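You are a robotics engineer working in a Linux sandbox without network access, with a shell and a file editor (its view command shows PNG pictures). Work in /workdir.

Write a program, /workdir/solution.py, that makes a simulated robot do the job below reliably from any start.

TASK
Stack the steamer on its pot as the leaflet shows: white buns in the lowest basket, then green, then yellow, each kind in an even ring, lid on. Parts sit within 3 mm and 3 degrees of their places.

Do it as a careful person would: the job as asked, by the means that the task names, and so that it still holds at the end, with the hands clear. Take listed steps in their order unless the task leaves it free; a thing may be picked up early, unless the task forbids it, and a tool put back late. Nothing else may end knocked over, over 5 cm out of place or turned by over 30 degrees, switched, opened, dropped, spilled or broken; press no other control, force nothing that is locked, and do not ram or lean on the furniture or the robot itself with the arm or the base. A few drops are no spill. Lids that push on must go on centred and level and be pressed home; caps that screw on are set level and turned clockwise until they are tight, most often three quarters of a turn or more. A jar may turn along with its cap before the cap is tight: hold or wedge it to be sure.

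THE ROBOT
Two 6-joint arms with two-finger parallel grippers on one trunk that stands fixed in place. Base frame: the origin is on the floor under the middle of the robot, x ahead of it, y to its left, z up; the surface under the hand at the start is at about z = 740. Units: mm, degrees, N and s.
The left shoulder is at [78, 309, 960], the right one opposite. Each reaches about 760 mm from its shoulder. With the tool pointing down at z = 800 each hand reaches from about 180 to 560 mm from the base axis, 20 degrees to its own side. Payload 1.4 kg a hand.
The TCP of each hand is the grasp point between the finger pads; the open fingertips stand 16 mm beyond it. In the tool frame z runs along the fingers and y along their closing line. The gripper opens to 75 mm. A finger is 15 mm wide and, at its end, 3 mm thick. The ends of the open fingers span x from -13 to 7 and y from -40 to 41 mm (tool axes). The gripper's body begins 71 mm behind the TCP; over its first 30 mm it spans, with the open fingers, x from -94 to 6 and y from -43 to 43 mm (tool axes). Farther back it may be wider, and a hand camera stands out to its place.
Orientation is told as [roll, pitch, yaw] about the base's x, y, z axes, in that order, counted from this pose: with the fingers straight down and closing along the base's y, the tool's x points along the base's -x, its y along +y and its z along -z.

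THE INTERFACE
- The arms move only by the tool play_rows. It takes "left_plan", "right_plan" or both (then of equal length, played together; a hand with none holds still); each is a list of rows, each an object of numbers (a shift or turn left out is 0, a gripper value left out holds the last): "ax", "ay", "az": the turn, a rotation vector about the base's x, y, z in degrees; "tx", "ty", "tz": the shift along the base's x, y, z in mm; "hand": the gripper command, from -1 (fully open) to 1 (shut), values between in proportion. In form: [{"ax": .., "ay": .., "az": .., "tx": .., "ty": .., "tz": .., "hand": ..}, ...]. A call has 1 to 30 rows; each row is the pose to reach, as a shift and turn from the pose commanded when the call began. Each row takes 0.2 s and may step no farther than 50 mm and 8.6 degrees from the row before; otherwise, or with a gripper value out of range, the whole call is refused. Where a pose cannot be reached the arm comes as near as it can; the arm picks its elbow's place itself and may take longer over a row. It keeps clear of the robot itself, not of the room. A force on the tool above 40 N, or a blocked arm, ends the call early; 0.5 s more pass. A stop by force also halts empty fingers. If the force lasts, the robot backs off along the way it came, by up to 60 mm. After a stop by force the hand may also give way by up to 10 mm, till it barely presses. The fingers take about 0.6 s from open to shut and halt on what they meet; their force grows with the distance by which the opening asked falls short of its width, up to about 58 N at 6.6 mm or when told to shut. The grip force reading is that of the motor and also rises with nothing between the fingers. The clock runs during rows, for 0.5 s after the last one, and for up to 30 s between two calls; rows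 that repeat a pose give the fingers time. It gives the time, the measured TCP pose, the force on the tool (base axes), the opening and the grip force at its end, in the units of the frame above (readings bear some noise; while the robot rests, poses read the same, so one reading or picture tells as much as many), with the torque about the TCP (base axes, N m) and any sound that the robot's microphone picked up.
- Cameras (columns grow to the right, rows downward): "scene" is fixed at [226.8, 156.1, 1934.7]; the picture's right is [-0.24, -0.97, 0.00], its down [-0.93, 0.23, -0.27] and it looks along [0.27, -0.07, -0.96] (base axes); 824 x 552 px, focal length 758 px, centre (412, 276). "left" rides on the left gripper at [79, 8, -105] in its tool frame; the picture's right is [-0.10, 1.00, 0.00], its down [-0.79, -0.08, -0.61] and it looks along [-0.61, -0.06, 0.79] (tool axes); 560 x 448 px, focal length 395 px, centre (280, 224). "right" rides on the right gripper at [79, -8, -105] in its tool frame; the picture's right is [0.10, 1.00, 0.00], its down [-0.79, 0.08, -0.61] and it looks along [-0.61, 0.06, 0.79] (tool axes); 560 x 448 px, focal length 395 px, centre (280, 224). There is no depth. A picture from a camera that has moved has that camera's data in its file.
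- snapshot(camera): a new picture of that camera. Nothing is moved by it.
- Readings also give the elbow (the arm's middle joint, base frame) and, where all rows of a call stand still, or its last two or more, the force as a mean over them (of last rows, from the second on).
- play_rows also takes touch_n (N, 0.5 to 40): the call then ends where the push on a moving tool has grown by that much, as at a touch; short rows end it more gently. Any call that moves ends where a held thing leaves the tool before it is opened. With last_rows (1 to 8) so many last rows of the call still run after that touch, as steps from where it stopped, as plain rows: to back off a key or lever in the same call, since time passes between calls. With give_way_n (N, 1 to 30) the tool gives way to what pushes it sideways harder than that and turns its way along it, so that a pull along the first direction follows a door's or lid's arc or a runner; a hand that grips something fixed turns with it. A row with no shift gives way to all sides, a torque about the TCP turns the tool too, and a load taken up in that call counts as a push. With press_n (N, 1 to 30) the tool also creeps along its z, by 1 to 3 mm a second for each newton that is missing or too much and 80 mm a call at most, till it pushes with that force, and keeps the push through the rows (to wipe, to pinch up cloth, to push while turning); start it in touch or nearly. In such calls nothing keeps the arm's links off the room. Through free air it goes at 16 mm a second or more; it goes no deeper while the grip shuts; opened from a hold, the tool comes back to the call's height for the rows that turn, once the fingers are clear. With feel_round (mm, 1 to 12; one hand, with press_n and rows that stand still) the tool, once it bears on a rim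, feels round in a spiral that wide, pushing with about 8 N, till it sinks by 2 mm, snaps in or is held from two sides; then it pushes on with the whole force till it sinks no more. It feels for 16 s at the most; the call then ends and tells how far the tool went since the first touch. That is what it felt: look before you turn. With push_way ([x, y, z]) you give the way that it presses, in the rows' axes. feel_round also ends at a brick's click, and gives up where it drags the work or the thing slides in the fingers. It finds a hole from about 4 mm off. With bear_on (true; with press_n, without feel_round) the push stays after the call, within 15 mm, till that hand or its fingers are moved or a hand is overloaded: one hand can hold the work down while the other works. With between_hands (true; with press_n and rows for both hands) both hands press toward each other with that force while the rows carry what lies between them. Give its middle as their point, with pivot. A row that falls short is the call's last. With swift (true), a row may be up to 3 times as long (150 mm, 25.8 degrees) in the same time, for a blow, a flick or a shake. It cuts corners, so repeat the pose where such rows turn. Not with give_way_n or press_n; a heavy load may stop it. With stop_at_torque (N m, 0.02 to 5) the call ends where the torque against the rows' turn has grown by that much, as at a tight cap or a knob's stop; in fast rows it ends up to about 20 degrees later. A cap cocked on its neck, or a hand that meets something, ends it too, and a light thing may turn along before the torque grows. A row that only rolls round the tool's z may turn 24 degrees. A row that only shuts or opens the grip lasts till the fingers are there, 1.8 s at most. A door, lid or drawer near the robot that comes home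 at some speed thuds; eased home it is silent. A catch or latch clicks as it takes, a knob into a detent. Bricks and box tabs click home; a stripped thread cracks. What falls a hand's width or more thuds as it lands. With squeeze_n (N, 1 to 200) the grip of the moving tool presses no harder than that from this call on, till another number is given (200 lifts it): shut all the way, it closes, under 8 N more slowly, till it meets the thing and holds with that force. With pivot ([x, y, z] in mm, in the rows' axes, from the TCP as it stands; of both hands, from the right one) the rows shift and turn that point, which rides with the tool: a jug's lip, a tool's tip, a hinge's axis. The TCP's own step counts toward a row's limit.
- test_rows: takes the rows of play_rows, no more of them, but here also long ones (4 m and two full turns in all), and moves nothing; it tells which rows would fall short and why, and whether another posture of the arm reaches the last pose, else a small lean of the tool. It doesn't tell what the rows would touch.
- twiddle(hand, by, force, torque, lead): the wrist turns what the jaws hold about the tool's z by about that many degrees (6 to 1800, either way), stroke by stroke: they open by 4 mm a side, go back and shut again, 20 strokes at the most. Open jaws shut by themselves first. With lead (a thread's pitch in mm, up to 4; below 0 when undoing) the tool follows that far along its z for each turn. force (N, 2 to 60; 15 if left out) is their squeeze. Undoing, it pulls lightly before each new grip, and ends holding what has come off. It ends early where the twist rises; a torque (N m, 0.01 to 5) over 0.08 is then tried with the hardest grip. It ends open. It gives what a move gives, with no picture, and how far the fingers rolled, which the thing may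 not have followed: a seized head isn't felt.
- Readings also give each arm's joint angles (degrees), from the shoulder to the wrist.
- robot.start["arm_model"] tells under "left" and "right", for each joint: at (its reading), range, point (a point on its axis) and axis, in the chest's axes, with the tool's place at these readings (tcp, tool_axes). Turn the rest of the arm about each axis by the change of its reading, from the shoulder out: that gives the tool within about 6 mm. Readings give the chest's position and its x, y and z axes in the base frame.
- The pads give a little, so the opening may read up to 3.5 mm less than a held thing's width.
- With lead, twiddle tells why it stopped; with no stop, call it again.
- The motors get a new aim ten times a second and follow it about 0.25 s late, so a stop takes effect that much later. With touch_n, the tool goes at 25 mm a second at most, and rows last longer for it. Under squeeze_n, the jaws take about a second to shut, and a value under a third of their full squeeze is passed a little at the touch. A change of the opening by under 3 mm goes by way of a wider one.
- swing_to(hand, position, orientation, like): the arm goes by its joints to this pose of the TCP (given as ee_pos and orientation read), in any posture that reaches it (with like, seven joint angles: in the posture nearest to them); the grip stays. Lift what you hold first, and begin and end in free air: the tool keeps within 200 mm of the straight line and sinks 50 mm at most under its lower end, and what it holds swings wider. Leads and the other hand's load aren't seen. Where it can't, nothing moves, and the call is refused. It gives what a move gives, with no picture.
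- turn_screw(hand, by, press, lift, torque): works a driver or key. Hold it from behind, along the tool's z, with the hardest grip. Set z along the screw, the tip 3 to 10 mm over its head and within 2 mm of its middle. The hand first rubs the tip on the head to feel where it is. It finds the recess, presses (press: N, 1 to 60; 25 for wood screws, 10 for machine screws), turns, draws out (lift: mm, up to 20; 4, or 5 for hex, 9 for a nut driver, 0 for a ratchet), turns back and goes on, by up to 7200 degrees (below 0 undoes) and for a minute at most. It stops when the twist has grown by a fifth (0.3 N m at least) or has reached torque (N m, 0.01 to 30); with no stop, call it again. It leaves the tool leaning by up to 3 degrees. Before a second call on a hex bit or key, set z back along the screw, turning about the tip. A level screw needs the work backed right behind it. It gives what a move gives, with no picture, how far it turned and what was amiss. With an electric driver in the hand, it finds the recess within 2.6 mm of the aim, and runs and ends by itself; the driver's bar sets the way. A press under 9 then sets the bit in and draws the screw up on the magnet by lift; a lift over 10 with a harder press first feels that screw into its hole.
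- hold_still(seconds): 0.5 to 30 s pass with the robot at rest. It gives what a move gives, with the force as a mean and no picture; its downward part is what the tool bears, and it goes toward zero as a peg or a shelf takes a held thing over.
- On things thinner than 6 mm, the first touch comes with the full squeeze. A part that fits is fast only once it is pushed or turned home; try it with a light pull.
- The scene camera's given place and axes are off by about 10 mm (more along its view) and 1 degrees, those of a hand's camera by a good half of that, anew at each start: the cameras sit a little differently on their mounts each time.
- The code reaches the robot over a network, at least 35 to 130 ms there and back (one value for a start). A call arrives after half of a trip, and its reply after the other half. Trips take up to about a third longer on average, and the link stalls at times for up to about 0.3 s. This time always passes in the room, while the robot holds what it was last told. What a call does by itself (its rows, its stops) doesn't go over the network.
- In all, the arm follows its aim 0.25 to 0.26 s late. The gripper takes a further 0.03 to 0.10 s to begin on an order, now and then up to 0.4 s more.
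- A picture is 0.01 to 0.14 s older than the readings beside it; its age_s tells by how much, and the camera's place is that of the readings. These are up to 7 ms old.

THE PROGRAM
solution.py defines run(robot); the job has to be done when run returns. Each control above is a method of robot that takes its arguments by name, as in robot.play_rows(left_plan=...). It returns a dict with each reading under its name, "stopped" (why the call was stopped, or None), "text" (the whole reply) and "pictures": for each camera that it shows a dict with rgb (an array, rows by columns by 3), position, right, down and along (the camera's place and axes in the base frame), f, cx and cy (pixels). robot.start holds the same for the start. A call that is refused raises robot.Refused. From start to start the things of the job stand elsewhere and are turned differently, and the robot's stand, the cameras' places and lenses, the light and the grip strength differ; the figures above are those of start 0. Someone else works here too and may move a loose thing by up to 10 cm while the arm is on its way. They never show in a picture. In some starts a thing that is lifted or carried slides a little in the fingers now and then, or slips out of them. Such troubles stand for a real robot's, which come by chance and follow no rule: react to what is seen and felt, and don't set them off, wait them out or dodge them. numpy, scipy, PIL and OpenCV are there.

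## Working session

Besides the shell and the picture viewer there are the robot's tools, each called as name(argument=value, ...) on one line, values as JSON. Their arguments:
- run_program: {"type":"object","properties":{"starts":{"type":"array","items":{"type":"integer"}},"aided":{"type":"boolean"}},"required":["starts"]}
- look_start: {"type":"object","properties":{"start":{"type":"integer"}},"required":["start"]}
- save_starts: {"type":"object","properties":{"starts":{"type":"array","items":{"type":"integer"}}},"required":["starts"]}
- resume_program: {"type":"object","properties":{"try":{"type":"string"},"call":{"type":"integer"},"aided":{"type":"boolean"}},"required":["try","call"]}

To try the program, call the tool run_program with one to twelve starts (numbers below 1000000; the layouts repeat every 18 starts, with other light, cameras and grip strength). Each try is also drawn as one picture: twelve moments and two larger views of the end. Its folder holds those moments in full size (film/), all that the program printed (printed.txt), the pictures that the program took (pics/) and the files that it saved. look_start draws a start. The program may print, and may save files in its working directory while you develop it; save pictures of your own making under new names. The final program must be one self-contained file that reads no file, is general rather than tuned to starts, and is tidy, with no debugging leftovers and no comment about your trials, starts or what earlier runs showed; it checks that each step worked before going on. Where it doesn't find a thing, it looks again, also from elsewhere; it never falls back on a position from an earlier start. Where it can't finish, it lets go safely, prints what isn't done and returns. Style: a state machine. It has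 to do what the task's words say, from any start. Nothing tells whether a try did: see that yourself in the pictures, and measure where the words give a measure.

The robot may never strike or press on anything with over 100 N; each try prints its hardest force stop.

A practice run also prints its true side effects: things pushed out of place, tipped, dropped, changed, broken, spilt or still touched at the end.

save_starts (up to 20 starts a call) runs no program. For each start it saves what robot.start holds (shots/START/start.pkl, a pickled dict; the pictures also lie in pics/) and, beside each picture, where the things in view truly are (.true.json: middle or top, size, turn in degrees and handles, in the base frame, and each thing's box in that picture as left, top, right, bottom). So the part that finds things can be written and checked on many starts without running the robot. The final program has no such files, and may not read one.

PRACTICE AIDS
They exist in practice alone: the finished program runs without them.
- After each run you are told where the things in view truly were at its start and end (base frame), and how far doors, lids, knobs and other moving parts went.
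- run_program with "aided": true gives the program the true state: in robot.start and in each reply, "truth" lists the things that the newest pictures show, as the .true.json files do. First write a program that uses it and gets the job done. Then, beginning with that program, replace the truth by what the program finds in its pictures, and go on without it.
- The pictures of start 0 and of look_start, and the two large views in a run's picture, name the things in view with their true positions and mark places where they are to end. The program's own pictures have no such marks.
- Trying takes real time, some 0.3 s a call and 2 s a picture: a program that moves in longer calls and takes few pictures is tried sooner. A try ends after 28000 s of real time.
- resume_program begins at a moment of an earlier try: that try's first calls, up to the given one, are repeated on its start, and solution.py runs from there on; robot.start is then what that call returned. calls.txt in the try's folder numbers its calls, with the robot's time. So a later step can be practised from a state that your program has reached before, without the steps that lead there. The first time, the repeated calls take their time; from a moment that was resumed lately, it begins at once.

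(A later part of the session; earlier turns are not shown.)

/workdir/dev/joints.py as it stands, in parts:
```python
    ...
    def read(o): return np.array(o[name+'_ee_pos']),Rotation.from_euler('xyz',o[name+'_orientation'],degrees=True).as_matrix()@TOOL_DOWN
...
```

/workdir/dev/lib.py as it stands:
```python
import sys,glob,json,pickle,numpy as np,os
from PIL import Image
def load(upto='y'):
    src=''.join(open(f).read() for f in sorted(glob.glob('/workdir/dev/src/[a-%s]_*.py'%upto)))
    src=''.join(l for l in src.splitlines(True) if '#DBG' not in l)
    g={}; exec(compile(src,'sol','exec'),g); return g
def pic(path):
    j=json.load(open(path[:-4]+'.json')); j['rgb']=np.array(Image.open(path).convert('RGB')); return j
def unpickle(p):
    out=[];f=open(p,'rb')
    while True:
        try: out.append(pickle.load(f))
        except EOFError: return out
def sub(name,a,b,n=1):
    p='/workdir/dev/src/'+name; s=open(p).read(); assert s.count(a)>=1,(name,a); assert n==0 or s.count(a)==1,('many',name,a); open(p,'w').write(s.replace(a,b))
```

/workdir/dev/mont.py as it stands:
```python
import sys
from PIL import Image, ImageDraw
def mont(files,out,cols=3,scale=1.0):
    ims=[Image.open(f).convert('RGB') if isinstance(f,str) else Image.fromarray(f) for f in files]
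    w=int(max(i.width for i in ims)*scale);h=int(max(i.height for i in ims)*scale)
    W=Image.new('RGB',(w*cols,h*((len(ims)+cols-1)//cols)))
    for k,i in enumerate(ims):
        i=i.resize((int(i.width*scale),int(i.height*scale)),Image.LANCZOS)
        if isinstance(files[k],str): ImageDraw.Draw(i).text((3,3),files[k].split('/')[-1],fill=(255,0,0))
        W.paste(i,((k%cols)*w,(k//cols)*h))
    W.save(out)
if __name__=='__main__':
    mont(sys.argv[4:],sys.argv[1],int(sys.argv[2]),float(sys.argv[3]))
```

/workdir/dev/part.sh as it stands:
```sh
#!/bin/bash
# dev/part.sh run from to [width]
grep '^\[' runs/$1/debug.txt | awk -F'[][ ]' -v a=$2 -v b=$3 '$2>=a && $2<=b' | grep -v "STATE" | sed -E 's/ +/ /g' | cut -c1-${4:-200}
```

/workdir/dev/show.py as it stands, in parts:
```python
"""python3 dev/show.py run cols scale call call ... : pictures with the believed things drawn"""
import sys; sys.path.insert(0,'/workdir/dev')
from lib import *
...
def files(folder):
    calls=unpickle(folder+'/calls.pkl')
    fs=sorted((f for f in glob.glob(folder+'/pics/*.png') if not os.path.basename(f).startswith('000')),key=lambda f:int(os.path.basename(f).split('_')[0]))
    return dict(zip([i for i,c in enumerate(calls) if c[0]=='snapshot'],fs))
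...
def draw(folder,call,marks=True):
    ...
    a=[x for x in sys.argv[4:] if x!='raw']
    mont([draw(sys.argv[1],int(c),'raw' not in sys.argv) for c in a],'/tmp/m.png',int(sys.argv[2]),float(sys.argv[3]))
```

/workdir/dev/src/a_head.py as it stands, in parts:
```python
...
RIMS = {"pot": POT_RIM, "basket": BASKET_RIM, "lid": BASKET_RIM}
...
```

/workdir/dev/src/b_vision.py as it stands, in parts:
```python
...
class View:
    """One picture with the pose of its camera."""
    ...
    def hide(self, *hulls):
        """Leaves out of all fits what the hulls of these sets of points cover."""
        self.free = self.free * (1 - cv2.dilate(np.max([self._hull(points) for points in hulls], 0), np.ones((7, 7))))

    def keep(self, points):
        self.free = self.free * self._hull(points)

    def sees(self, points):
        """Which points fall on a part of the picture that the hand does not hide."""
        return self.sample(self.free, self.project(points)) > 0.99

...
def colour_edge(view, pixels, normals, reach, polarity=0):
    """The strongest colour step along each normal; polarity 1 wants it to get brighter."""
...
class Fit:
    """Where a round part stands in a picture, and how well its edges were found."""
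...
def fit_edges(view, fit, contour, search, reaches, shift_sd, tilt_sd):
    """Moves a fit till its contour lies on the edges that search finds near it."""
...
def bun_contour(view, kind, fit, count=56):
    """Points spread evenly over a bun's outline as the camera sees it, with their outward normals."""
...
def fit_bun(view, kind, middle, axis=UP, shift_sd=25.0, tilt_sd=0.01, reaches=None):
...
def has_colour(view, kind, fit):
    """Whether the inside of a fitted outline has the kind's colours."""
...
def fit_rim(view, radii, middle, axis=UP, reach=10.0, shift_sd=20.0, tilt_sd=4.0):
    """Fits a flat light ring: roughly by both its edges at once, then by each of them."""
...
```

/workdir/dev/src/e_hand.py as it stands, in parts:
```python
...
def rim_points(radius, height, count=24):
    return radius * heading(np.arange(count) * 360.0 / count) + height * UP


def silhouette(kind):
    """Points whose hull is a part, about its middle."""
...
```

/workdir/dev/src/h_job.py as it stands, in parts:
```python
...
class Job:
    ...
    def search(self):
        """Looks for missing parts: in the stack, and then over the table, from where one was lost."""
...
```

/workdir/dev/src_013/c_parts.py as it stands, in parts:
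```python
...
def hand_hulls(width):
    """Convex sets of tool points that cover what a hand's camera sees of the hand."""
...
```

```bash
cd /workdir && cat > dev/ctx.py <<'E'
"""ctx.py pattern runs... : for each matching log line, the last CHOSEN and the looks since"""
import sys,re
pat=sys.argv[1]
for r in sys.argv[2:]:
    ch=None; looks=[]
    for l in open('/workdir/runs/%s/debug.txt'%r):
        if 'CHOSEN' in l: ch=l; looks=[]
        if ' look ' in l: looks.append(l.split()[0][1:]+':'+l.split()[-1][:12].replace(']','-'))
        if re.search(pat,l): print(r[-2:],l.split()[0][1:],re.sub(r' +',' ',ch.split('CHOSEN')[1].split('goal')[0]),' '.join(looks[:4]))
E
python3 dev/ctx.py "part was not where" $(ls runs | grep 015_) | cut -c1-140
```

```text
38 68  left white [411. 85.1 757.9] tool (-54 5 0)  65:yyg 68:ygywwggg
38 183  left white [709.9 17.8 753. ] tool (-42 55 7)  180:0.- 183:w
38 202  left white [ 439.1 -286.1 752.7] tool (-30 55 -7)  199:0.- 202:yw
38 286  left white [440.4 213.4 831.7] tool (6 10 -7)  283:bgwwww 286:bggwwww
38 377  right white [709.9 16.8 753.4] tool (30 59 -0)  374:0.- 377:w
38 852  left yellow [474. 268. 925.4] tool (60 45 0)  849:b 852:byyy
39 682  left green [327. -64.6 757.4] tool (-54 40 0)  679:yyy 682:yyyg
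39 694  left green [323.1 -64.4 761.5] tool (-90 40 0)  691:yyy 694:gyy
39 701  left green [323. -64.5 761.7] tool (36 30 -0)  698:y 701:ygy
40 148  left white [ 290.5 -147.2 757.2] tool (-66 40 0)  145:ygygggy 148:ywgwg
40 200  left white [ 291.6 -127.8 757. ] tool (-66 45 0)  197:ggggyyy 200:ywgyg
41 120  left white [331.5 -53.3 753.6] tool (-72 10 0)  117:wgyyy 120:wwygggy
41 228  left white [292.1 -79.9 753. ] tool (-60 45 -0)  225:yggwyg 228:wgygggyy
41 309  left white [291.8 -80.4 753. ] tool (-60 40 0)  306:ygyw 309:ygwggygy
41 698  left green [525.3 26.9 878.2] tool (24 45 0)  695:0.- 698:bbggggg
41 737  left basket [486.1 31.1 954.5] tool (-24 30 -0)  734:0.- 737:b
41 915  left yellow [451.9 29.8 924.9] tool (-6 20 0)  912:by 915:y
41 1000  left yellow [451.6 29.8 925. ] tool (-6 20 0)  997:y 1000:yyy
41 1014  left yellow [453.3 31.1 924.8] tool (-6 20 0)  1011:byy 1014:yy
41 1250  left yellow [291.6 -63.7 753. ] tool (-54 40 0)  1247:0.- 1250:y
41 1279  left lid [576.4 410.1 771.6] tool (-84 6 36)  1276:0.- 1279:l
41 1340  left yellow [448.6 28.3 925.3] tool (0 20 0)  1337:byyy 1340:0.-
44 113  left white [ 375.2 -149.8 757.3] tool (-90 45 0)  110:0.- 113:wgywy
44 120  left white [ 376.2 -149.8 757.3] tool (-54 53 -0)  117:0.- 120:wgywgy
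44 247  left white [182.3 -67. 753.2] tool (0 -10 7)  244:y 247:ywg
44 254  left white [182.4 -67.1 753.2] tool (0 -10 7)  251:y 254:ywg
44 282  left white [181.6 -67.9 753.1] tool (0 -10 7)  279:y 282:wy
44 289  left white [182.3 -67.5 753.3] tool (0 -10 7)  286:y 289:ywyg
44 338  right white [181.1 -67.7 753.1] tool (0 -16 0)  335:y 338:yyggggy
44 510  left white [181.9 -66.9 753.2] tool (0 -10 0)  507:y 510:ywy
44 517  left white [182.1 -67. 753.2] tool (0 -10 0)  514:y 517:ywy
44 572  left white [365.6 254.9 831.6] tool (-42 10 -7)  569:bgygww 572:bbwggwww
44 758  left white [182.1 -68. 753. ] tool (0 -10 0)  755:y 758:ywwy
44 765  left white [182.4 -67.8 753.2] tool (0 -10 0)  762:y 765:wyy
44 832  left white [181.7 -68.1 753.1] tool (0 -10 0)  829:y 832:ywyw
44 839  left white [182.3 -67.8 753.4] tool (0 -10 0)  836:y 839:ywgy
44 886  left white [182.6 -68.6 753.1] tool (0 -10 7)  883:y 886:yw
44 893  left white [182.7 -68.4 753.1] tool (0 -10 7)  890:y 893:yw
45 100  left white [ 430.5 -314.4 753.3] tool (-60 57 0)  97:0.- 100:wy
46 528  left yellow [511.2 227.3 926. ] tool (54 45 0)  525:b 528:blyyy
46 559  left yellow [507.3 223. 926.1] tool (54 40 -0)  556:b 559:byy
46 587  left yellow [507.6 223.1 926.3] tool (-126 -10 0)  584:by 587:byyy
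46 594  left yellow [507.6 223. 926.3] tool (54 40 -0)  591:b 594:byyy
46 819  left yellow [508. 156.7 926.1] tool (-54 40 0)  816:by 819:byyy
46 852  left yellow [510.4 153.2 926.1] tool (-54 45 0)  849:by 852:byyy
46 879  left lid [564.6 564.9 768.1] tool (86 -0 -25)  876:0.- 879:l
46 886  left lid [569.8 567.4 768.2] tool (87 30 -40)  883:0.- 886:l
48 599  left green [294.5 -72.7 753.6] tool (-54 40 7)  596:yy 599:yyg
48 727  left green [573.7 110.9 884.7] tool (0 40 0)  724:b 727:bbg
48 734  left green [574. 110.7 884.7] tool (0 40 0)  731:b 734:bbg
48 943  left green [422.3 274. 762.2] tool (60 45 0)  940:lb 943:blg
48 950  left green [422.6 274.2 762.2] tool (-72 45 0)  947:by 950:bg
48 990  left green [292.7 -65.6 753.1] tool (-48 45 0)  987:yy 990:gyy
48 997  left green [293.9 -65.8 753.1] tool (-144 30 0)  994:0.- 997:yg
48 1234  left yellow [537. 78.6 925.8] tool (-48 40 0)  1231:b 1234:byy
48 1292  left yellow [536. 76. 926.] tool (-48 35 0)  1289:by 1292:byyyy
48 1317  left yellow [497.1 107.2 926.2] tool (0 20 0)  1314:byy 1317:byyy
48 1324  left yellow [497.2 107.6 925.6] tool (0 20 0)  1321:byy 1324:byyyy
48 1332  left yellow [527.6 144.3 927.1] tool (48 40 -0)  1329:bly 1332:lbyyy
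48 1339  left yellow [527.7 144.5 927.2] tool (48 40 -0)  1336:bly 1339:lbyyy
48 1397  left yellow [496.8 108. 924.6] tool (0 20 0)  1394:b 1397:by
50 81  left basket [354.1 285.9 797.8] tool (-30 20 0)  78:bp 81:bbbpw
50 134  left white [281.8 62.4 753.6] tool (-48 10 -0)  131:ygwy 134:ywyygwg
50 547  left basket [534.1 302.3 807.2] tool (-4 17 -5)  544:0.- 547:lb
52 274  left white [486.1 60.3 831.8] tool (12 5 -7)  271:bggwww 274:bbgwww
```

```bash
cd /workdir && cat > dev/sh.py <<'E'
"""sh.py cols scale run:call ... [raw]"""
import sys; sys.path.insert(0,'/workdir/dev')
from show import *
ims=[]; pre='015'
for a in sys.argv[3:]:
    if a=='raw': continue
    if ':' not in a: pre=a; continue
    s,c=a.split(':')
    for x in c.split(','):
        im=draw('/workdir/runs/%s_start%s'%(pre,s),int(x),'raw' not in sys.argv); cv2.putText(im,s,(500,20),0,0.7,(255,0,0),2); ims.append(im)
mont(ims,'/tmp/m.png',int(sys.argv[1]),float(sys.argv[2]))
E
python3 dev/sh.py 4 0.8 38:65,180,283,849 39:679,691 40:145 41:117,225,912 44:110,244 45:97 46:525,876 50:78
```

```text
(no output)
```

View /tmp/m.png

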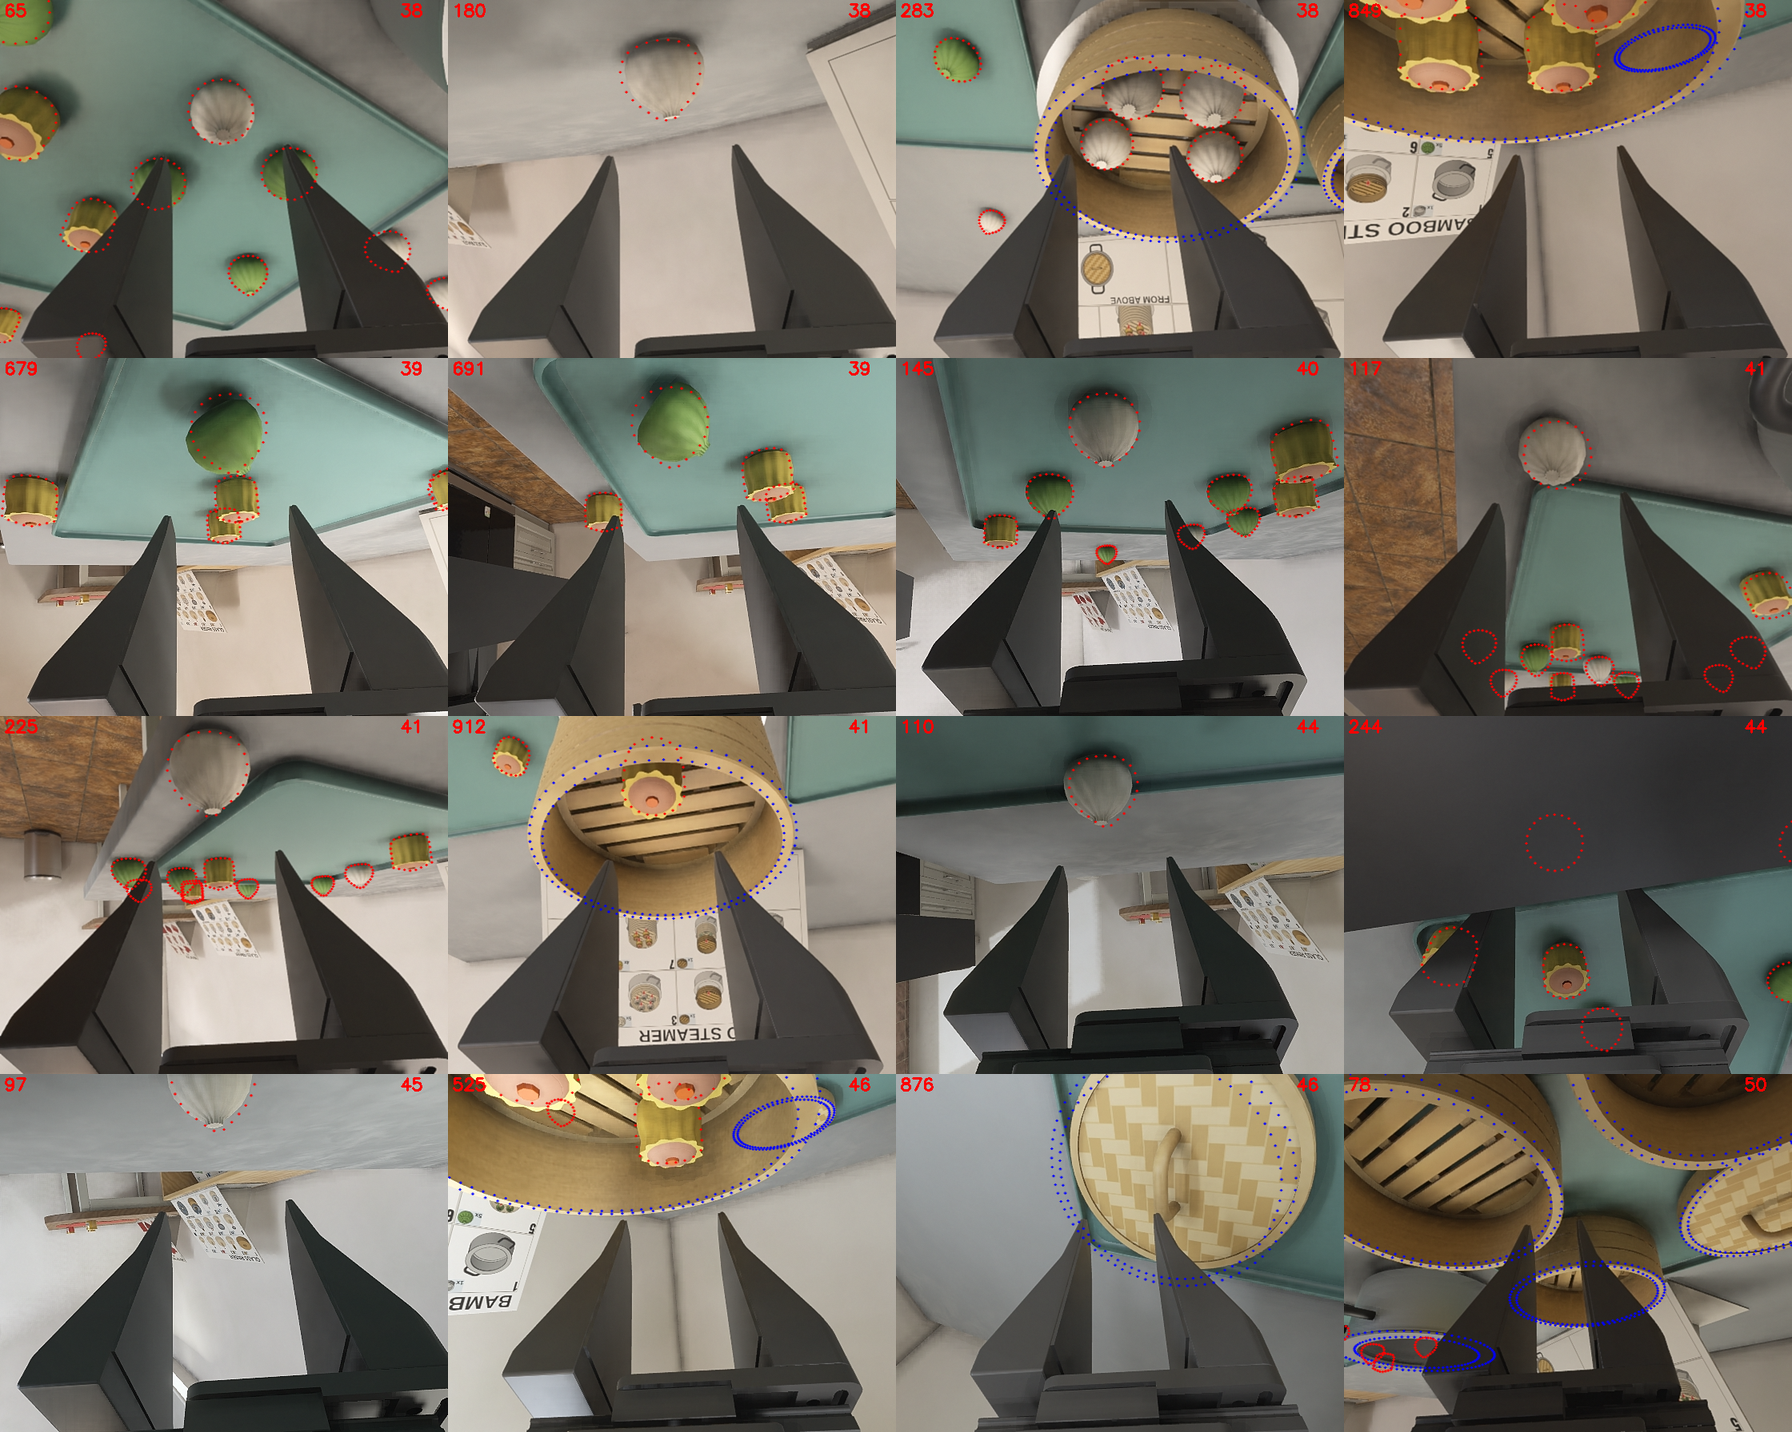

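```bash
cd /workdir && cat > dev/cases.py <<'E'
import sys,re; sys.path.insert(0,'/workdir/dev')
from show import *
def takes(run):
    """(call of the look in take, kind, middle, ok)"""
    L=open('/workdir/runs/%s/debug.txt'%run).read().splitlines(); out=[]
    for i,l in enumerate(L):
        if 'CHOSEN' in l:
            m=re.search(r'CHOSEN (\w+) (\w+) \[([^\]]*)\]',l)
            for j in range(i+2,min(i+30,len(L))):
                if 'STATE' in L[j]: break
                if ' look ' in L[j]:
                    nxt=[x for x in L[j:j+6] if 'STATE' in x]
                    out.append((int(L[j].split()[0][1:]),m.group(2),np.array(m.group(3).split(),float),not(nxt and 'inspect' in nxt[0]))); break
    return out
_C={}
def gv(run,call):
    if run not in _C: _C[run]=(files('/workdir/runs/'+run),{v['call']:v for v in unpickle('/workdir/runs/%s/views.pkl'%run)})
    F,VV=_C[run]; V=VV[call]
    v=View(pic(F[call]),V['grey']); v.position,v.axes=V['position'],V['axes']
    v.hide(*[V['pose'][0]+h@V['pose'][1].T for h in hand_hulls(V['width'])])
    if V['hold']: v.hide(V['pose'][0]+(V['hold']['middle']+silhouette(V['hold']['kind'])@V['hold']['axes'].T)@V['pose'][1].T)
    return v,V
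RUNS=lambda p:sorted(r for r in os.listdir('/workdir/runs') if r.startswith(p))
E
cat > /tmp/t.py <<'E'
import sys; sys.path.insert(0,'/workdir/dev')
from cases import *
for run in RUNS('015'):
    for call,kind,m,ok in takes(run):
        if ok or (run[-2:]=='44' and m[0]<190 and call>250): continue
        v,V=gv(run,call); t=min((t for t in V['things'] if t[0]==kind),key=lambda t:np.linalg.norm(t[1]-m))
        if kind in RIMS:
            f=fit_rim(v,RIMS[kind],t[1],t[3],14.); print(run[-2:],call,kind,'sup %.2f seen %.2f'%(f.support,f.seen),(f.origin-t[1]).round(1)); continue
        top=[x for x in V['things'] if x[4]][0]; ins=np.hypot(*(top[1]-t[1])[:2])<64
        if ins: v.keep(top[1]+rim_points(65,0,48))
        f=fit_bun(v,kind,t[1],t[3]); 
        g=fit_edges(v,Fit(t[1],t[3]),lambda fit:bun_contour(v,kind,fit),lambda *l:colour_edge(v,*l),(10,6,4,3),3.,0.01)
        print(run[-2:],call,kind,'in' if ins else '  ','tip' if t[3][2]<1 else '   ','mid',v.sees(t[1][None])[0]*1,'sup %.2f seen %.2f'%(f.support,f.seen),has_colour(v,kind,f)*1,(f.origin-t[1]).round(1),'| edge %.2f'%g.support,(g.origin-t[1]).round(1))
E
python3 /tmp/t.py
```

```text
38 65 white        mid 1 sup 0.80 seen 1.00 0 [ 1.6 -1.  -1.1] | edge 0.84 [ 1.4 -0.7 -0.6]
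38 180 white        mid 1 sup 0.52 seen 1.00 1 [10.3 -4.9 -1.7] | edge 0.67 [ 0.5  2.  -0.3]
38 199 white        mid 1 sup 0.45 seen 1.00 1 [ 7.1 -7.8  0.6] | edge 0.49 [-2.  -0.3  0.7]
38 283 white in     mid 1 sup 0.74 seen 0.62 0 [-2.3 -1.   3.1] | edge 0.87 [-0.2 -0.6  0.4]
38 374 white        mid 1 sup 0.46 seen 1.00 1 [4.4 2.6 0.7] | edge 0.79 [ 0.6 -0.   0.7]
38 849 yellow in     mid 1 sup 0.48 seen 1.00 1 [ 0.4 -2.1  2. ] | edge 0.53 [ 1.3 -0.9  1.2]
39 679 green        mid 1 sup 0.45 seen 1.00 1 [-3.8  1.6  5. ] | edge 0.46 [-1.  -1.9  0.9]
39 691 green        mid 1 sup 0.32 seen 1.00 1 [0.1 4.9 1.7] | edge 0.43 [ 0.6 -0.3  0.6]
39 698 green        mid 1 sup 0.38 seen 1.00 1 [-2.6 -0.4  1.4] | edge 0.61 [-1.4  0.4  0.6]
40 145 white        mid 1 sup 0.66 seen 1.00 0 [-0.5 -0.7 -0.1] | edge 0.76 [-1.   0.6  0.4]
40 197 white        mid 1 sup 0.57 seen 1.00 0 [-1.8  0.7  1.1] | edge 0.77 [-1.7  0.6  1. ]
41 117 white        mid 1 sup 0.89 seen 1.00 0 [-3.   0.7 -1.1] | edge 0.96 [-3.   0.8 -0.9]
41 225 white        mid 1 sup 0.73 seen 1.00 0 [ 0.2  2.2 -0. ] | edge 0.85 [ 0.4  1.7 -0.2]
41 306 white        mid 1 sup 0.75 seen 1.00 0 [1.  2.5 0.3] | edge 0.86 [1.  2.4 0.2]
41 695 green in     mid 1 sup 0.00 seen 0.61 0 [0. 0. 0.] | edge 0.40 [ 1.1 -0.8  0.6]
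41 734 basket sup 0.42 seen 0.52 [-0.7  4.7  4.8]
41 857 yellow in     mid 1 sup 0.36 seen 0.80 1 [ 7.  -5.1  0.9] | edge 0.24 [-0.1 -0.4 -0.3]
41 912 yellow in     mid 1 sup 0.47 seen 0.71 1 [ 3.7 -1.8 -0.7] | edge 0.56 [ 1.  -1.1  1.2]
41 997 yellow in     mid 1 sup 0.25 seen 0.71 0 [ 7.7 -5.7 -4.1] | edge 0.19 [ 0.9 -0.6  1.2]
41 1004 yellow in     mid 1 sup 0.50 seen 1.00 1 [ 3.  -0.9  5.8] | edge 0.35 [ 1.9 -1.2  0.5]
41 1011 yellow in     mid 1 sup 0.44 seen 0.70 1 [ 4.9 -3.2 -2.3] | edge 0.65 [ 0.9 -1.8  1.3]
41 1247 yellow        mid 1 sup 0.52 seen 1.00 1 [ 1.4 -1.8 -1.7] | edge 0.66 [ 0.1 -0.   0.2]
41 1276 lid sup 0.34 seen 0.47 [-4.1 -2.6 -0.8]
41 1337 yellow in     mid 1 sup 0.37 seen 0.68 1 [ 8.1 -0.8 -4.6] | edge 0.61 [ 1.7 -0.   1. ]
44 110 white        mid 1 sup 0.50 seen 1.00 1 [-3.3 -7.2 -2.7] | edge 0.89 [-2.6  0.9 -0.4]
44 117 white        mid 1 sup 0.44 seen 1.00 1 [ 6.3 -5.8 -2.1] | edge 0.86 [ 0.8  2.6 -0.3]
44 244 white        mid 1 sup 0.00 seen 1.00 0 [0. 0. 0.] | edge 0.05 [0.1 0.3 0. ]
44 569 white in     mid 1 sup 0.88 seen 0.59 0 [ 0.5 -0.4 -0.4] | edge 0.97 [ 0.3 -0.2 -0.2]
45 97 white        mid 1 sup 0.90 seen 0.52 1 [-2.6  1.9 -0.2] | edge 0.83 [-1.8  0.4 -0.6]
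46 525 yellow in     mid 1 sup 0.43 seen 1.00 1 [0.4 1.2 1.1] | edge 0.56 [-0.2  0.7  2. ]
46 556 yellow in     mid 1 sup 0.41 seen 1.00 1 [-0.8  1.3  1.9] | edge 0.53 [-0.8  1.4  2.4]
46 584 yellow in     mid 1 sup 0.53 seen 1.00 1 [1.3 2.5 2.1] | edge 0.70 [1.  2.3 0.4]
46 591 yellow in     mid 1 sup 0.45 seen 1.00 1 [-0.6 -1.3  0.7] | edge 0.51 [-0.3 -0.8  1. ]
46 816 yellow in     mid 1 sup 0.54 seen 1.00 1 [-0.6  2.4  3.5] | edge 0.60 [0.1 0.7 1.1]
46 849 yellow in     mid 1 sup 0.39 seen 1.00 1 [-0.8  2.1  2.9] | edge 0.57 [0.3 0.8 0.9]
46 876 lid sup 0.28 seen 0.68 [-4.2 -1.4 -6.3]
46 883 lid sup 0.16 seen 0.37 [-3.2 -8.1 -3.7]
48 596 green        mid 1 sup 0.36 seen 1.00 1 [-1.5  1.1  1.7] | edge 0.52 [ 1.  -2.1  0.4]
48 724 green in     mid 1 sup 0.54 seen 1.00 1 [-2.1  0.3  1.9] | edge 0.70 [-0.9  0.3  1.1]
48 731 green in     mid 1 sup 0.50 seen 1.00 1 [-2.4  0.3  2.1] | edge 0.66 [-1.2  0.2  1.3]
48 940 green        mid 1 sup 0.54 seen 1.00 1 [-1.1 -0.3  2. ] | edge 0.60 [-0.4  0.8  1.7]
48 947 green        mid 1 sup 0.32 seen 1.00 1 [ 0.2 -6.4 -2.7] | edge 0.46 [-0.6 -0.2  0. ]
48 987 green        mid 1 sup 0.48 seen 1.00 1 [-1.6  1.5  6.9] | edge 0.39 [ 0.8 -0.4  1.7]
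48 994 green        mid 1 sup 0.41 seen 1.00 1 [-0.1  2.1  7.3] | edge 0.36 [ 0.6 -0.5 -0.6]
48 1231 yellow in     mid 1 sup 0.45 seen 1.00 1 [-2.6  0.4  3.3] | edge 0.54 [-0.8 -1.7  0.9]
48 1289 yellow in     mid 1 sup 0.54 seen 1.00 1 [-1.4  2.1  3.3] | edge 0.60 [0.2 0.1 0.5]
48 1314 yellow in     mid 1 sup 0.38 seen 0.66 1 [ 5.   1.1 -4.5] | edge 0.56 [0.4 2.  0.6]
48 1321 yellow in     mid 1 sup 0.47 seen 0.64 1 [ 4.6  0.3 -4. ] | edge 0.56 [0.5 1.  0.5]
48 1329 yellow in     mid 1 sup 0.36 seen 1.00 1 [ 1.9  1.8 -0.6] | edge 0.57 [-0.1  0.3  0.6]
48 1336 yellow in     mid 1 sup 0.46 seen 1.00 1 [-0.6 -1.3 -0.1] | edge 0.60 [-0.2 -0.5 -0. ]
48 1394 yellow in     mid 1 sup 0.51 seen 0.64 1 [ 5.4 -0.3 -1.8] | edge 0.62 [1.2 0.2 1.3]
50 78 basket sup 0.72 seen 0.61 [ 1.9 -0.4  1.8]
50 131 white        mid 1 sup 0.86 seen 1.00 0 [-0.8 -1.  -1.6] | edge 0.81 [-1.3 -0.2 -0.7]
50 544 basket sup 0.16 seen 0.58 [ 2.   3.4 -1.3]
52 271 white in     mid 1 sup 0.68 seen 0.75 1 [2.4 2.2 1.3] | edge 0.80 [2.1 2.2 1.7]
```

```bash
cd /workdir && dev/part.sh 015_start39 30 75 230 | grep -v "truth" | cut -c1-200; echo ....; dev/part.sh 015_start39 345 356 230| grep -v "truth"; echo ...;  dev/part.sh 015_start39 920 934 230 | grep -v truth
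```

```text
[31 67 24] surprise pot [465.2 84.2 815.1] [-2.1 0.6 -1.5] 37 [ 0.019 -0.022 1. ]
[31 67 24] moved pot [465.2 84.2 815.1] [463.1 84.8 813.7]
[31 67 25] look left [376. 360. 835.] (-24 21 -0) jump [ 0.5 -0.9 -2. ] [-0.7 -0.7 0.1] bp
[32 69 25] slide [ -2.3 0.9 -21.6] [ 0.5 1. -0.4] err [-1.1 -1.1 0.7] lag [-0.2 1.2 -1.3]
[33 70 25] slide [ 0.9 1.1 -15.7] [ 0.4 0. -0.1] err [-0.1 0.5 0. ] lag [-0.1 0.7 -1.4]
[34 71 25] slide [ 0.1 -0.5 -8. ] [0.1 0. 0.1] err [-0.2 0.2 0.9] lag [ 0.1 0.4 -2.2]
[34 71 25] before grip [373.3 361.4 791.3] (-24 20 0) w 21.8 0.1 F [2.3, 1.5, 1.0] lag [ 0.1 0.4 -2.2] [-0.2 0.2 0.9]
[35 72 25] gripped [372.1 361.5 789.9] (-24 20 0) w 5.9 50.6 F [-1.0, 0.4, -0.1] lag [ 1.3 0.3 -0.9] ('held', [352.0, 297.3, 797.8])
[36 74 25] slide [ 0.2 0. 26. ] [ 0. -0. 0.] err [-1.3 0.2 -4.7] lag [2.7 0.2 3.6]
[37 74 28] hold basket [-10.1 -66.8 -4.8] fit [ -7.1 -66.6 -7.6] tilt [-0.3 1. 0.1] 0.8 0.36
[37 74 28] hold yaw -2.2
[37 74 28] set-down yaw -1.152811765066047 clear 23.0 tool (-26 20 1)
[37 74 28] peep [-69. -58. 0.] 0.5416666666666666
[39 80 30] hold basket [ -7.1 -66.6 -7.6] fit [ -7.6 -66.5 -7.2] tilt [-0.1 0.2 0. ] 0.82 0.36
[39 80 30] hold yaw -0.6
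[39 80 31] look left [421. 87. 883.] (-26 20 1) jump [ 0.4 -0. 0.9] [ 0. -0.1 0. ] p
[39 80 31] set-down yaw -1.1196147192165835 clear 23.4 tool (-25 20 1)
[41 86 33] hold basket [ -7.6 -66.5 -7.2] fit [ -8. -66.4 -5.9] tilt [ 0.8 0.4 -0.3] 0.84 0.36
[41 86 33] hold yaw 0.2
[41 86 34] look left [486. 146. 880.] (-25 20 2) jump [0. 0. 0.] [0. 0. 0.] 
[42 89 34] slide [ 1. -1.9 -1.3] [ 5.9 -1.3 -0.6] err [-0.3 2.1 -1.6] lag [ 2.4 -2.9 1.4]
[43 90 34] slide [ 0.3 -1.5 1.2] [ 0.3 -0.4 0.1] err [ 0. -0.6 -0.3] lag [ 2.2 -1.7 1.2]
[43 90 34] above seat [487.2 143.4 878.5] (-27 18 8) w 5.9 50.1 F [2.8, 0.1, -1.2] lag [ 2.2 -1.7 1.2] ('held', [464.2, 80.3, 877.9])
[44 91 34] slide [-0.1 0.5 -8.7] [-0.1 -0.2 -0. ] err [-0.1 -1.5 1.5] lag [ 2.3 -0.3 -0.2]
[45 92 34] slide [-1.3 -2.4 -1.4] [0.1 0.2 0.1] err [0.8 0.8 0.5] lag [ 1.5 -1.1 -0.7]
[46 92 34] slide [-0.1 1.4 -7.5] [-2.8 1.2 0.3] err [0.4 0.8 0.9] lag [ 1.1 -1.9 -1.5]
[47 93 34] slide [ 0.3 1.2 -9.5] [-3.4 1.3 -0.1] err [0.7 0.5 1. ] lag [ 0.4 -2.4 -2.5]
[47 93 34] pressed [488.3 145.6 855.3] (-25 19 2) w 5.9 50.2 F [-9.1, 4.2, -0.2] lag [ 0.4 -2.4 -2.5] [ 0.5 -0.2 -0.5] ('held', [465.6, 82.7, 861.5])
[48 94 34] slide [-0.5 0.2 2.5] [-0.1 0. -0.2] err [ 0.2 -0.4 -2. ] lag [ 0.2 -2. -0.5]
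[49 95 34] slide [-0.1 0.3 1.5] [-0.1 -0.1 -0.1] err [ 0.5 0.7 -1.5] lag [-0.2 -2.7 0.5]
[50 96 34] slide [-0.4 -0.5 1.1] [ 0.2 -0.1 0.1] err [-0.1 -1. -1.5] lag [-0. -1.6 1.5]
[51 97 34] slide [0.1 0.7 1.1] [ 0. -0.1 0.2] err [ 0.3 -0.3 -1.6] lag [-0.3 -1.5 2.8]
[52 97 34] slide [-0.2 0.2 1.2] [ 0.1 -0.1 0.1] err [ 0.2 -0.5 -1.6] lag [-0.5 -1.1 4. ]
[52 97 34] seated [488. 145.3 856.1] (-26 19 2) w 5.9 50.6 F [-0.5, 0.4, -2.6] lag [-0.5 -1.1 4. ] [-0.1 -0.5 -1.5] ('held', [464.9, 82.6, 862.7])
[53 98 34] released [487.6 144.9 856.1] (-26 19 2) w 22.0 0.0 F [0.2, 0.2, -0.4] lag [-0.1 -0.7 4. ] ('held', [464.5, 82.2, 862.7])
[54 100 34] slide [ 0.5 0.5 12. ] [-0. -0. -0.] err [-1. -0.6 0.6] lag [ 0.9 -0.1 3.4]
[55 100 34] slide [ 1.1 0.7 13.4] [-0.1 0. -0. ] err [-0.6 -0.5 -1.4] lag [1.6 0.5 4.7]
[58 106 35] look left [456. 108. 951.] (50 -8 -12) jump [ 0.7 -0.3 0.4] [-0.2 -0.3 -0.1] b
[60 109 36] look left [456. 131. 977.] (60 -22 -12) jump [-0.1 -0.1 0.6] [-0.1 0.1 -0.1] bw
[62 112 37] look left [ 401. 84. 1023.] (40 6 -12) jump [-0. 0.2 1.1] [-0.1 0. 0.3] bw
[62 112 37] CHECK basket False [ 0. -0.6 0.5] from pot [ 0. -0.6] -0.3 [0. 0. 1.]
[62 112 37] TROUBLE the part does not sit in the rim 
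[63 114 37] slide [ 0.2 0.1 15. ] [0. 0. 0.] err [-2.1 0.7 4.4] lag [ 0.9 0.5 -1.5]
[63 114 37] CHOSEN left basket [464.9 82.6 862.7] tool (-24 20 -0) goal [464.8 83.2 862.1] -0.9223912291878729
[66 121 38] look left [488. 144. 901.] (-24 20 0) jump [-0.2 -1.6 -0.6] [ 0.1 0.2 -0.2] bwg
[67 122 38] slide [ -1.6 2.8 -24. ] [-0.2 0.1 0. ] err [-1. -1.1 1.9] lag [-1. 2.3 -3. ]
[68 124 38] slide [ 0.8 0.9 -16.9] [-0.3 -0. 0. ] err [-0.4 0.9 1. ] lag [-0.5 1.4 -4. ]
[69 124 38] slide [ 0.3 -0.9 -9. ] [ 0.4 0.1 -0.2] err [-0.9 0.3 -1.8] lag [ 0.4 1.2 -2.2]
[70 125 38] slide [ 0.7 -0.2 1.3] [ 0. -0.3 0.2] err [-0. 0. -1.9] lag [ 0.2 1.3 -0.8]
[71 126 38] slide [ 0. -0. 1.4] [-0.1 -0.1 0.1] err [-0.1 0. -2. ] lag [0.3 1.2 0.6]
[72 127 38] slide [ 0.1 -0. 1.4] [ 0. -0.1 0.2] err [-0.5 0.3 -1.9] lag [0.8 1. 2. ]
[73 128 38] slide [ 0.4 -0.2 1.4] [ 0. -0.2 -0. ] err [-0.4 0.1 -1.8] lag [1.1 0.9 3.3]
[74 128 38] slide [ 0.3 -0.1 1.3] [-0.1 -0.2 -0. ] err [-0. 0. -0.9] lag [1.1 0.9 3.8]
[74 128 38] before grip [486.3 146.8 853.4] (-24 20 -0) w 22.0 0.0 F [1.4, -0.1, 0.3] lag [1.1 0.9 3.8] [-0. 0. -0.9]
[75 130 38] gripped [486.1 147.2 853.7] (-24 20 0) w 6.0 39.3 F [1.5, -0.9, -0.4] lag [1.2 0.5 3.5] ('held', [465.0, 83.5, 861.7])
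....
[345 593 134] look left [ 427. 83. 1022.] (70 -1 -12) jump [0.3 0.6 0.2] [ 0. -0. 0.1] bbg
[345 593 134] CHECK green [[0.3, 0.1, -0.0]]
[345 593 135] CHOSEN left green [ 485. -225.3 756.8] tool (-48 50 -7) goal [433.2 61.5 878. ] None
[348 604 136] look left [ 479. -220. 807.] (-48 51 -7) jump [0.6 0.1 0.4] [-0. -0.1 0.1] ggg
[349 606 136] slide [ 1.4 1.1 -23.9] [ 0. 0.1 -0.2] err [ 0.9 -0.2 2.3] lag [ 0.8 1.7 -6.4]
[350 607 136] slide [ -1.1 -0.1 -14.3] [0.2 0.1 0. ] err [-1.1 -1.2 -0.2] lag [ 1.8 2.9 -6.3]
[351 608 136] slide [ 0.9 1.1 -7.9] [0.1 0.1 0.1] err [-0.5 0.1 0.1] lag [ 2.3 2.8 -6.3]
[351 608 136] before grip [ 480.1 -218.3 763.6] (-48 50 -7) w 49.7 0.0 F [-2.2, 2.7, -1.2] lag [ 2.3 2.8 -6.3] [-0.5 0.1 0.1]
[352 610 136] gripped [ 480.7 -217.8 761.9] (-48 50 -7) w 32.5 14.4 F [-2.3, 2.1, 0.5] lag [ 1.7 2.3 -4.6] ('held', [485.2, -225.2, 756.9])
[353 611 136] slide [ 0.4 0.8 40. ] [-0. 0. -0.] err [-0.8 2.2 -9.5] lag [2.8 0.3 4.8]
[353 611 136] set-down yaw 306.0 clear 3.2 tool (-102 50 -7)
[354 614 137] CUT left stopped in row 9 (left hand): the held thing left the tool; the commanded pose is now the measured one [] 243.99788194118335
[354 614 137] TROUBLE the arm was stopped on its way 
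[354 614 137] SHORT 0.7000000000000001
[355 615 137] slide [-3.1 3.6 12.7] [ 0. 0. -0.] err [-3.4 0.9 -8.1] lag [1.1 1.5 2. ]
...
[920 1597 309] look right [ 247. -523. 960.] (-10 -8 -0) jump [0. 0. 0.] [0. 0. 0.] 
[924 1604 310] look left [472. 588. 941.] (30 20 0) jump [0. 0. 0.] [0. 0. 0.] 
[927 1609 311] look left [207. 718. 966.] (-0 -7 12) jump [0. 0. 0.] [0. 0. 0.] 
[929 1613 311] CUT lag 34.0725466408486
[929 1613 311] TROUBLE the arm was stopped on its way 
[930 1614 311] CUT lag 41.21594558836694
[930 1614 311] slide [ 0.2 -0.2 15. ] [ 0. -0. -0.] err [ -1.8 -8.8 -10.9] lag [-7.3 40.5 1.4]
[932 1616 311] CUT left None ['left hand out of reach, approached as far as the arm can: row 1 (row 1: joint 4 at its end (1 is at the shoulder); short by 5.0 mm and 1.0 degrees)'] 711.1595734858914
[932 1616 311] TROUBLE the arm was stopped on its way 
[932 1616 311] SHORT 0.0
[932 1616 311] slide [ 0.2 -0.2 15.1] [ 0. -0. -0.] err [ 0. 0. -15.] lag [0. 0. 0.]
[934 1618 311] CUT left stopped in row 4 (left hand): the arm was blocked (forearm on something outside); the commanded pose is now the measured one [] 699.7105995007457
[934 1618 311] TROUBLE the arm was stopped on its way 
[934 1618 311] SHORT 0.0
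[934 1618 311] slide [ 0.2 -0.2 15.1] [ 0. -0. -0.] err [ 0. 0. -15.] lag [0. 0. 0.]
```

```bash
cd /workdir; ls; ls dev dev/src runs | head -120; wc -l dev/src/*
```

```text
dev
pics
runs
shots
solution.py
start0
dev:
all0.png
all1.png
all2.png
build.py
c1.py
cam.py
cases.py
col.py
contacts.py
ctx.py
det.pkl
dry.py
e1.py
e2.py
e3.py
e4.py
emod.py
emod2.py
fing.py
fing2.py
jl.py
jl2.py
jl3.py
joints.py
kin.py
l1.py
layouts.py
leaf0.png
lib.py
log.sh
m.png
meas.py
mkplace.py
mont.py
obs.pkl
p2.png
p3.png
p5.png
p7.png
part.sh
place.py
pnp.pkl
pnp.py
rect.py
replay.py
seatlog.py
sh.py
show.py
src
src_011
src_013
t1.py
t10.py
t11.py
t12.py
t13.py
t14.py
t15.py
t16.py
t17.py
t18.py
t19.py
t2.py
t20.py
t21.py
t22.py
t23.py
t24.py
t3.py
t4.py
t5.py
t6.py
t7.py
t8.py
t9.py
x_lid.py
x_probe.py
xlib.py

dev/src:
a_head.py
b_vision.py
c_parts.py
d_arm.py
e_hand.py
f_world.py
g_plan.py
h_job.py
z_dev.py

runs:
002_start6
003_start0
004_start8
005_start0
006_start0
006_start11
006_start4
007_start11
008_start11
009_start11
010_start11
011_start11
011_start4
011_start6
012_start7
012_start8
013_start19
013_start20
013_start26
014_start1
015_start38
015_start39
015_start40
015_start41
015_start44
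015_start45
015_start46
015_start48
   109 dev/src/a_head.py
   373 dev/src/b_vision.py
   204 dev/src/c_parts.py
   168 dev/src/d_arm.py
   252 dev/src/e_hand.py
   383 dev/src/f_world.py
   182 dev/src/g_plan.py
   550 dev/src/h_job.py
    52 dev/src/z_dev.py
  2273 total
```

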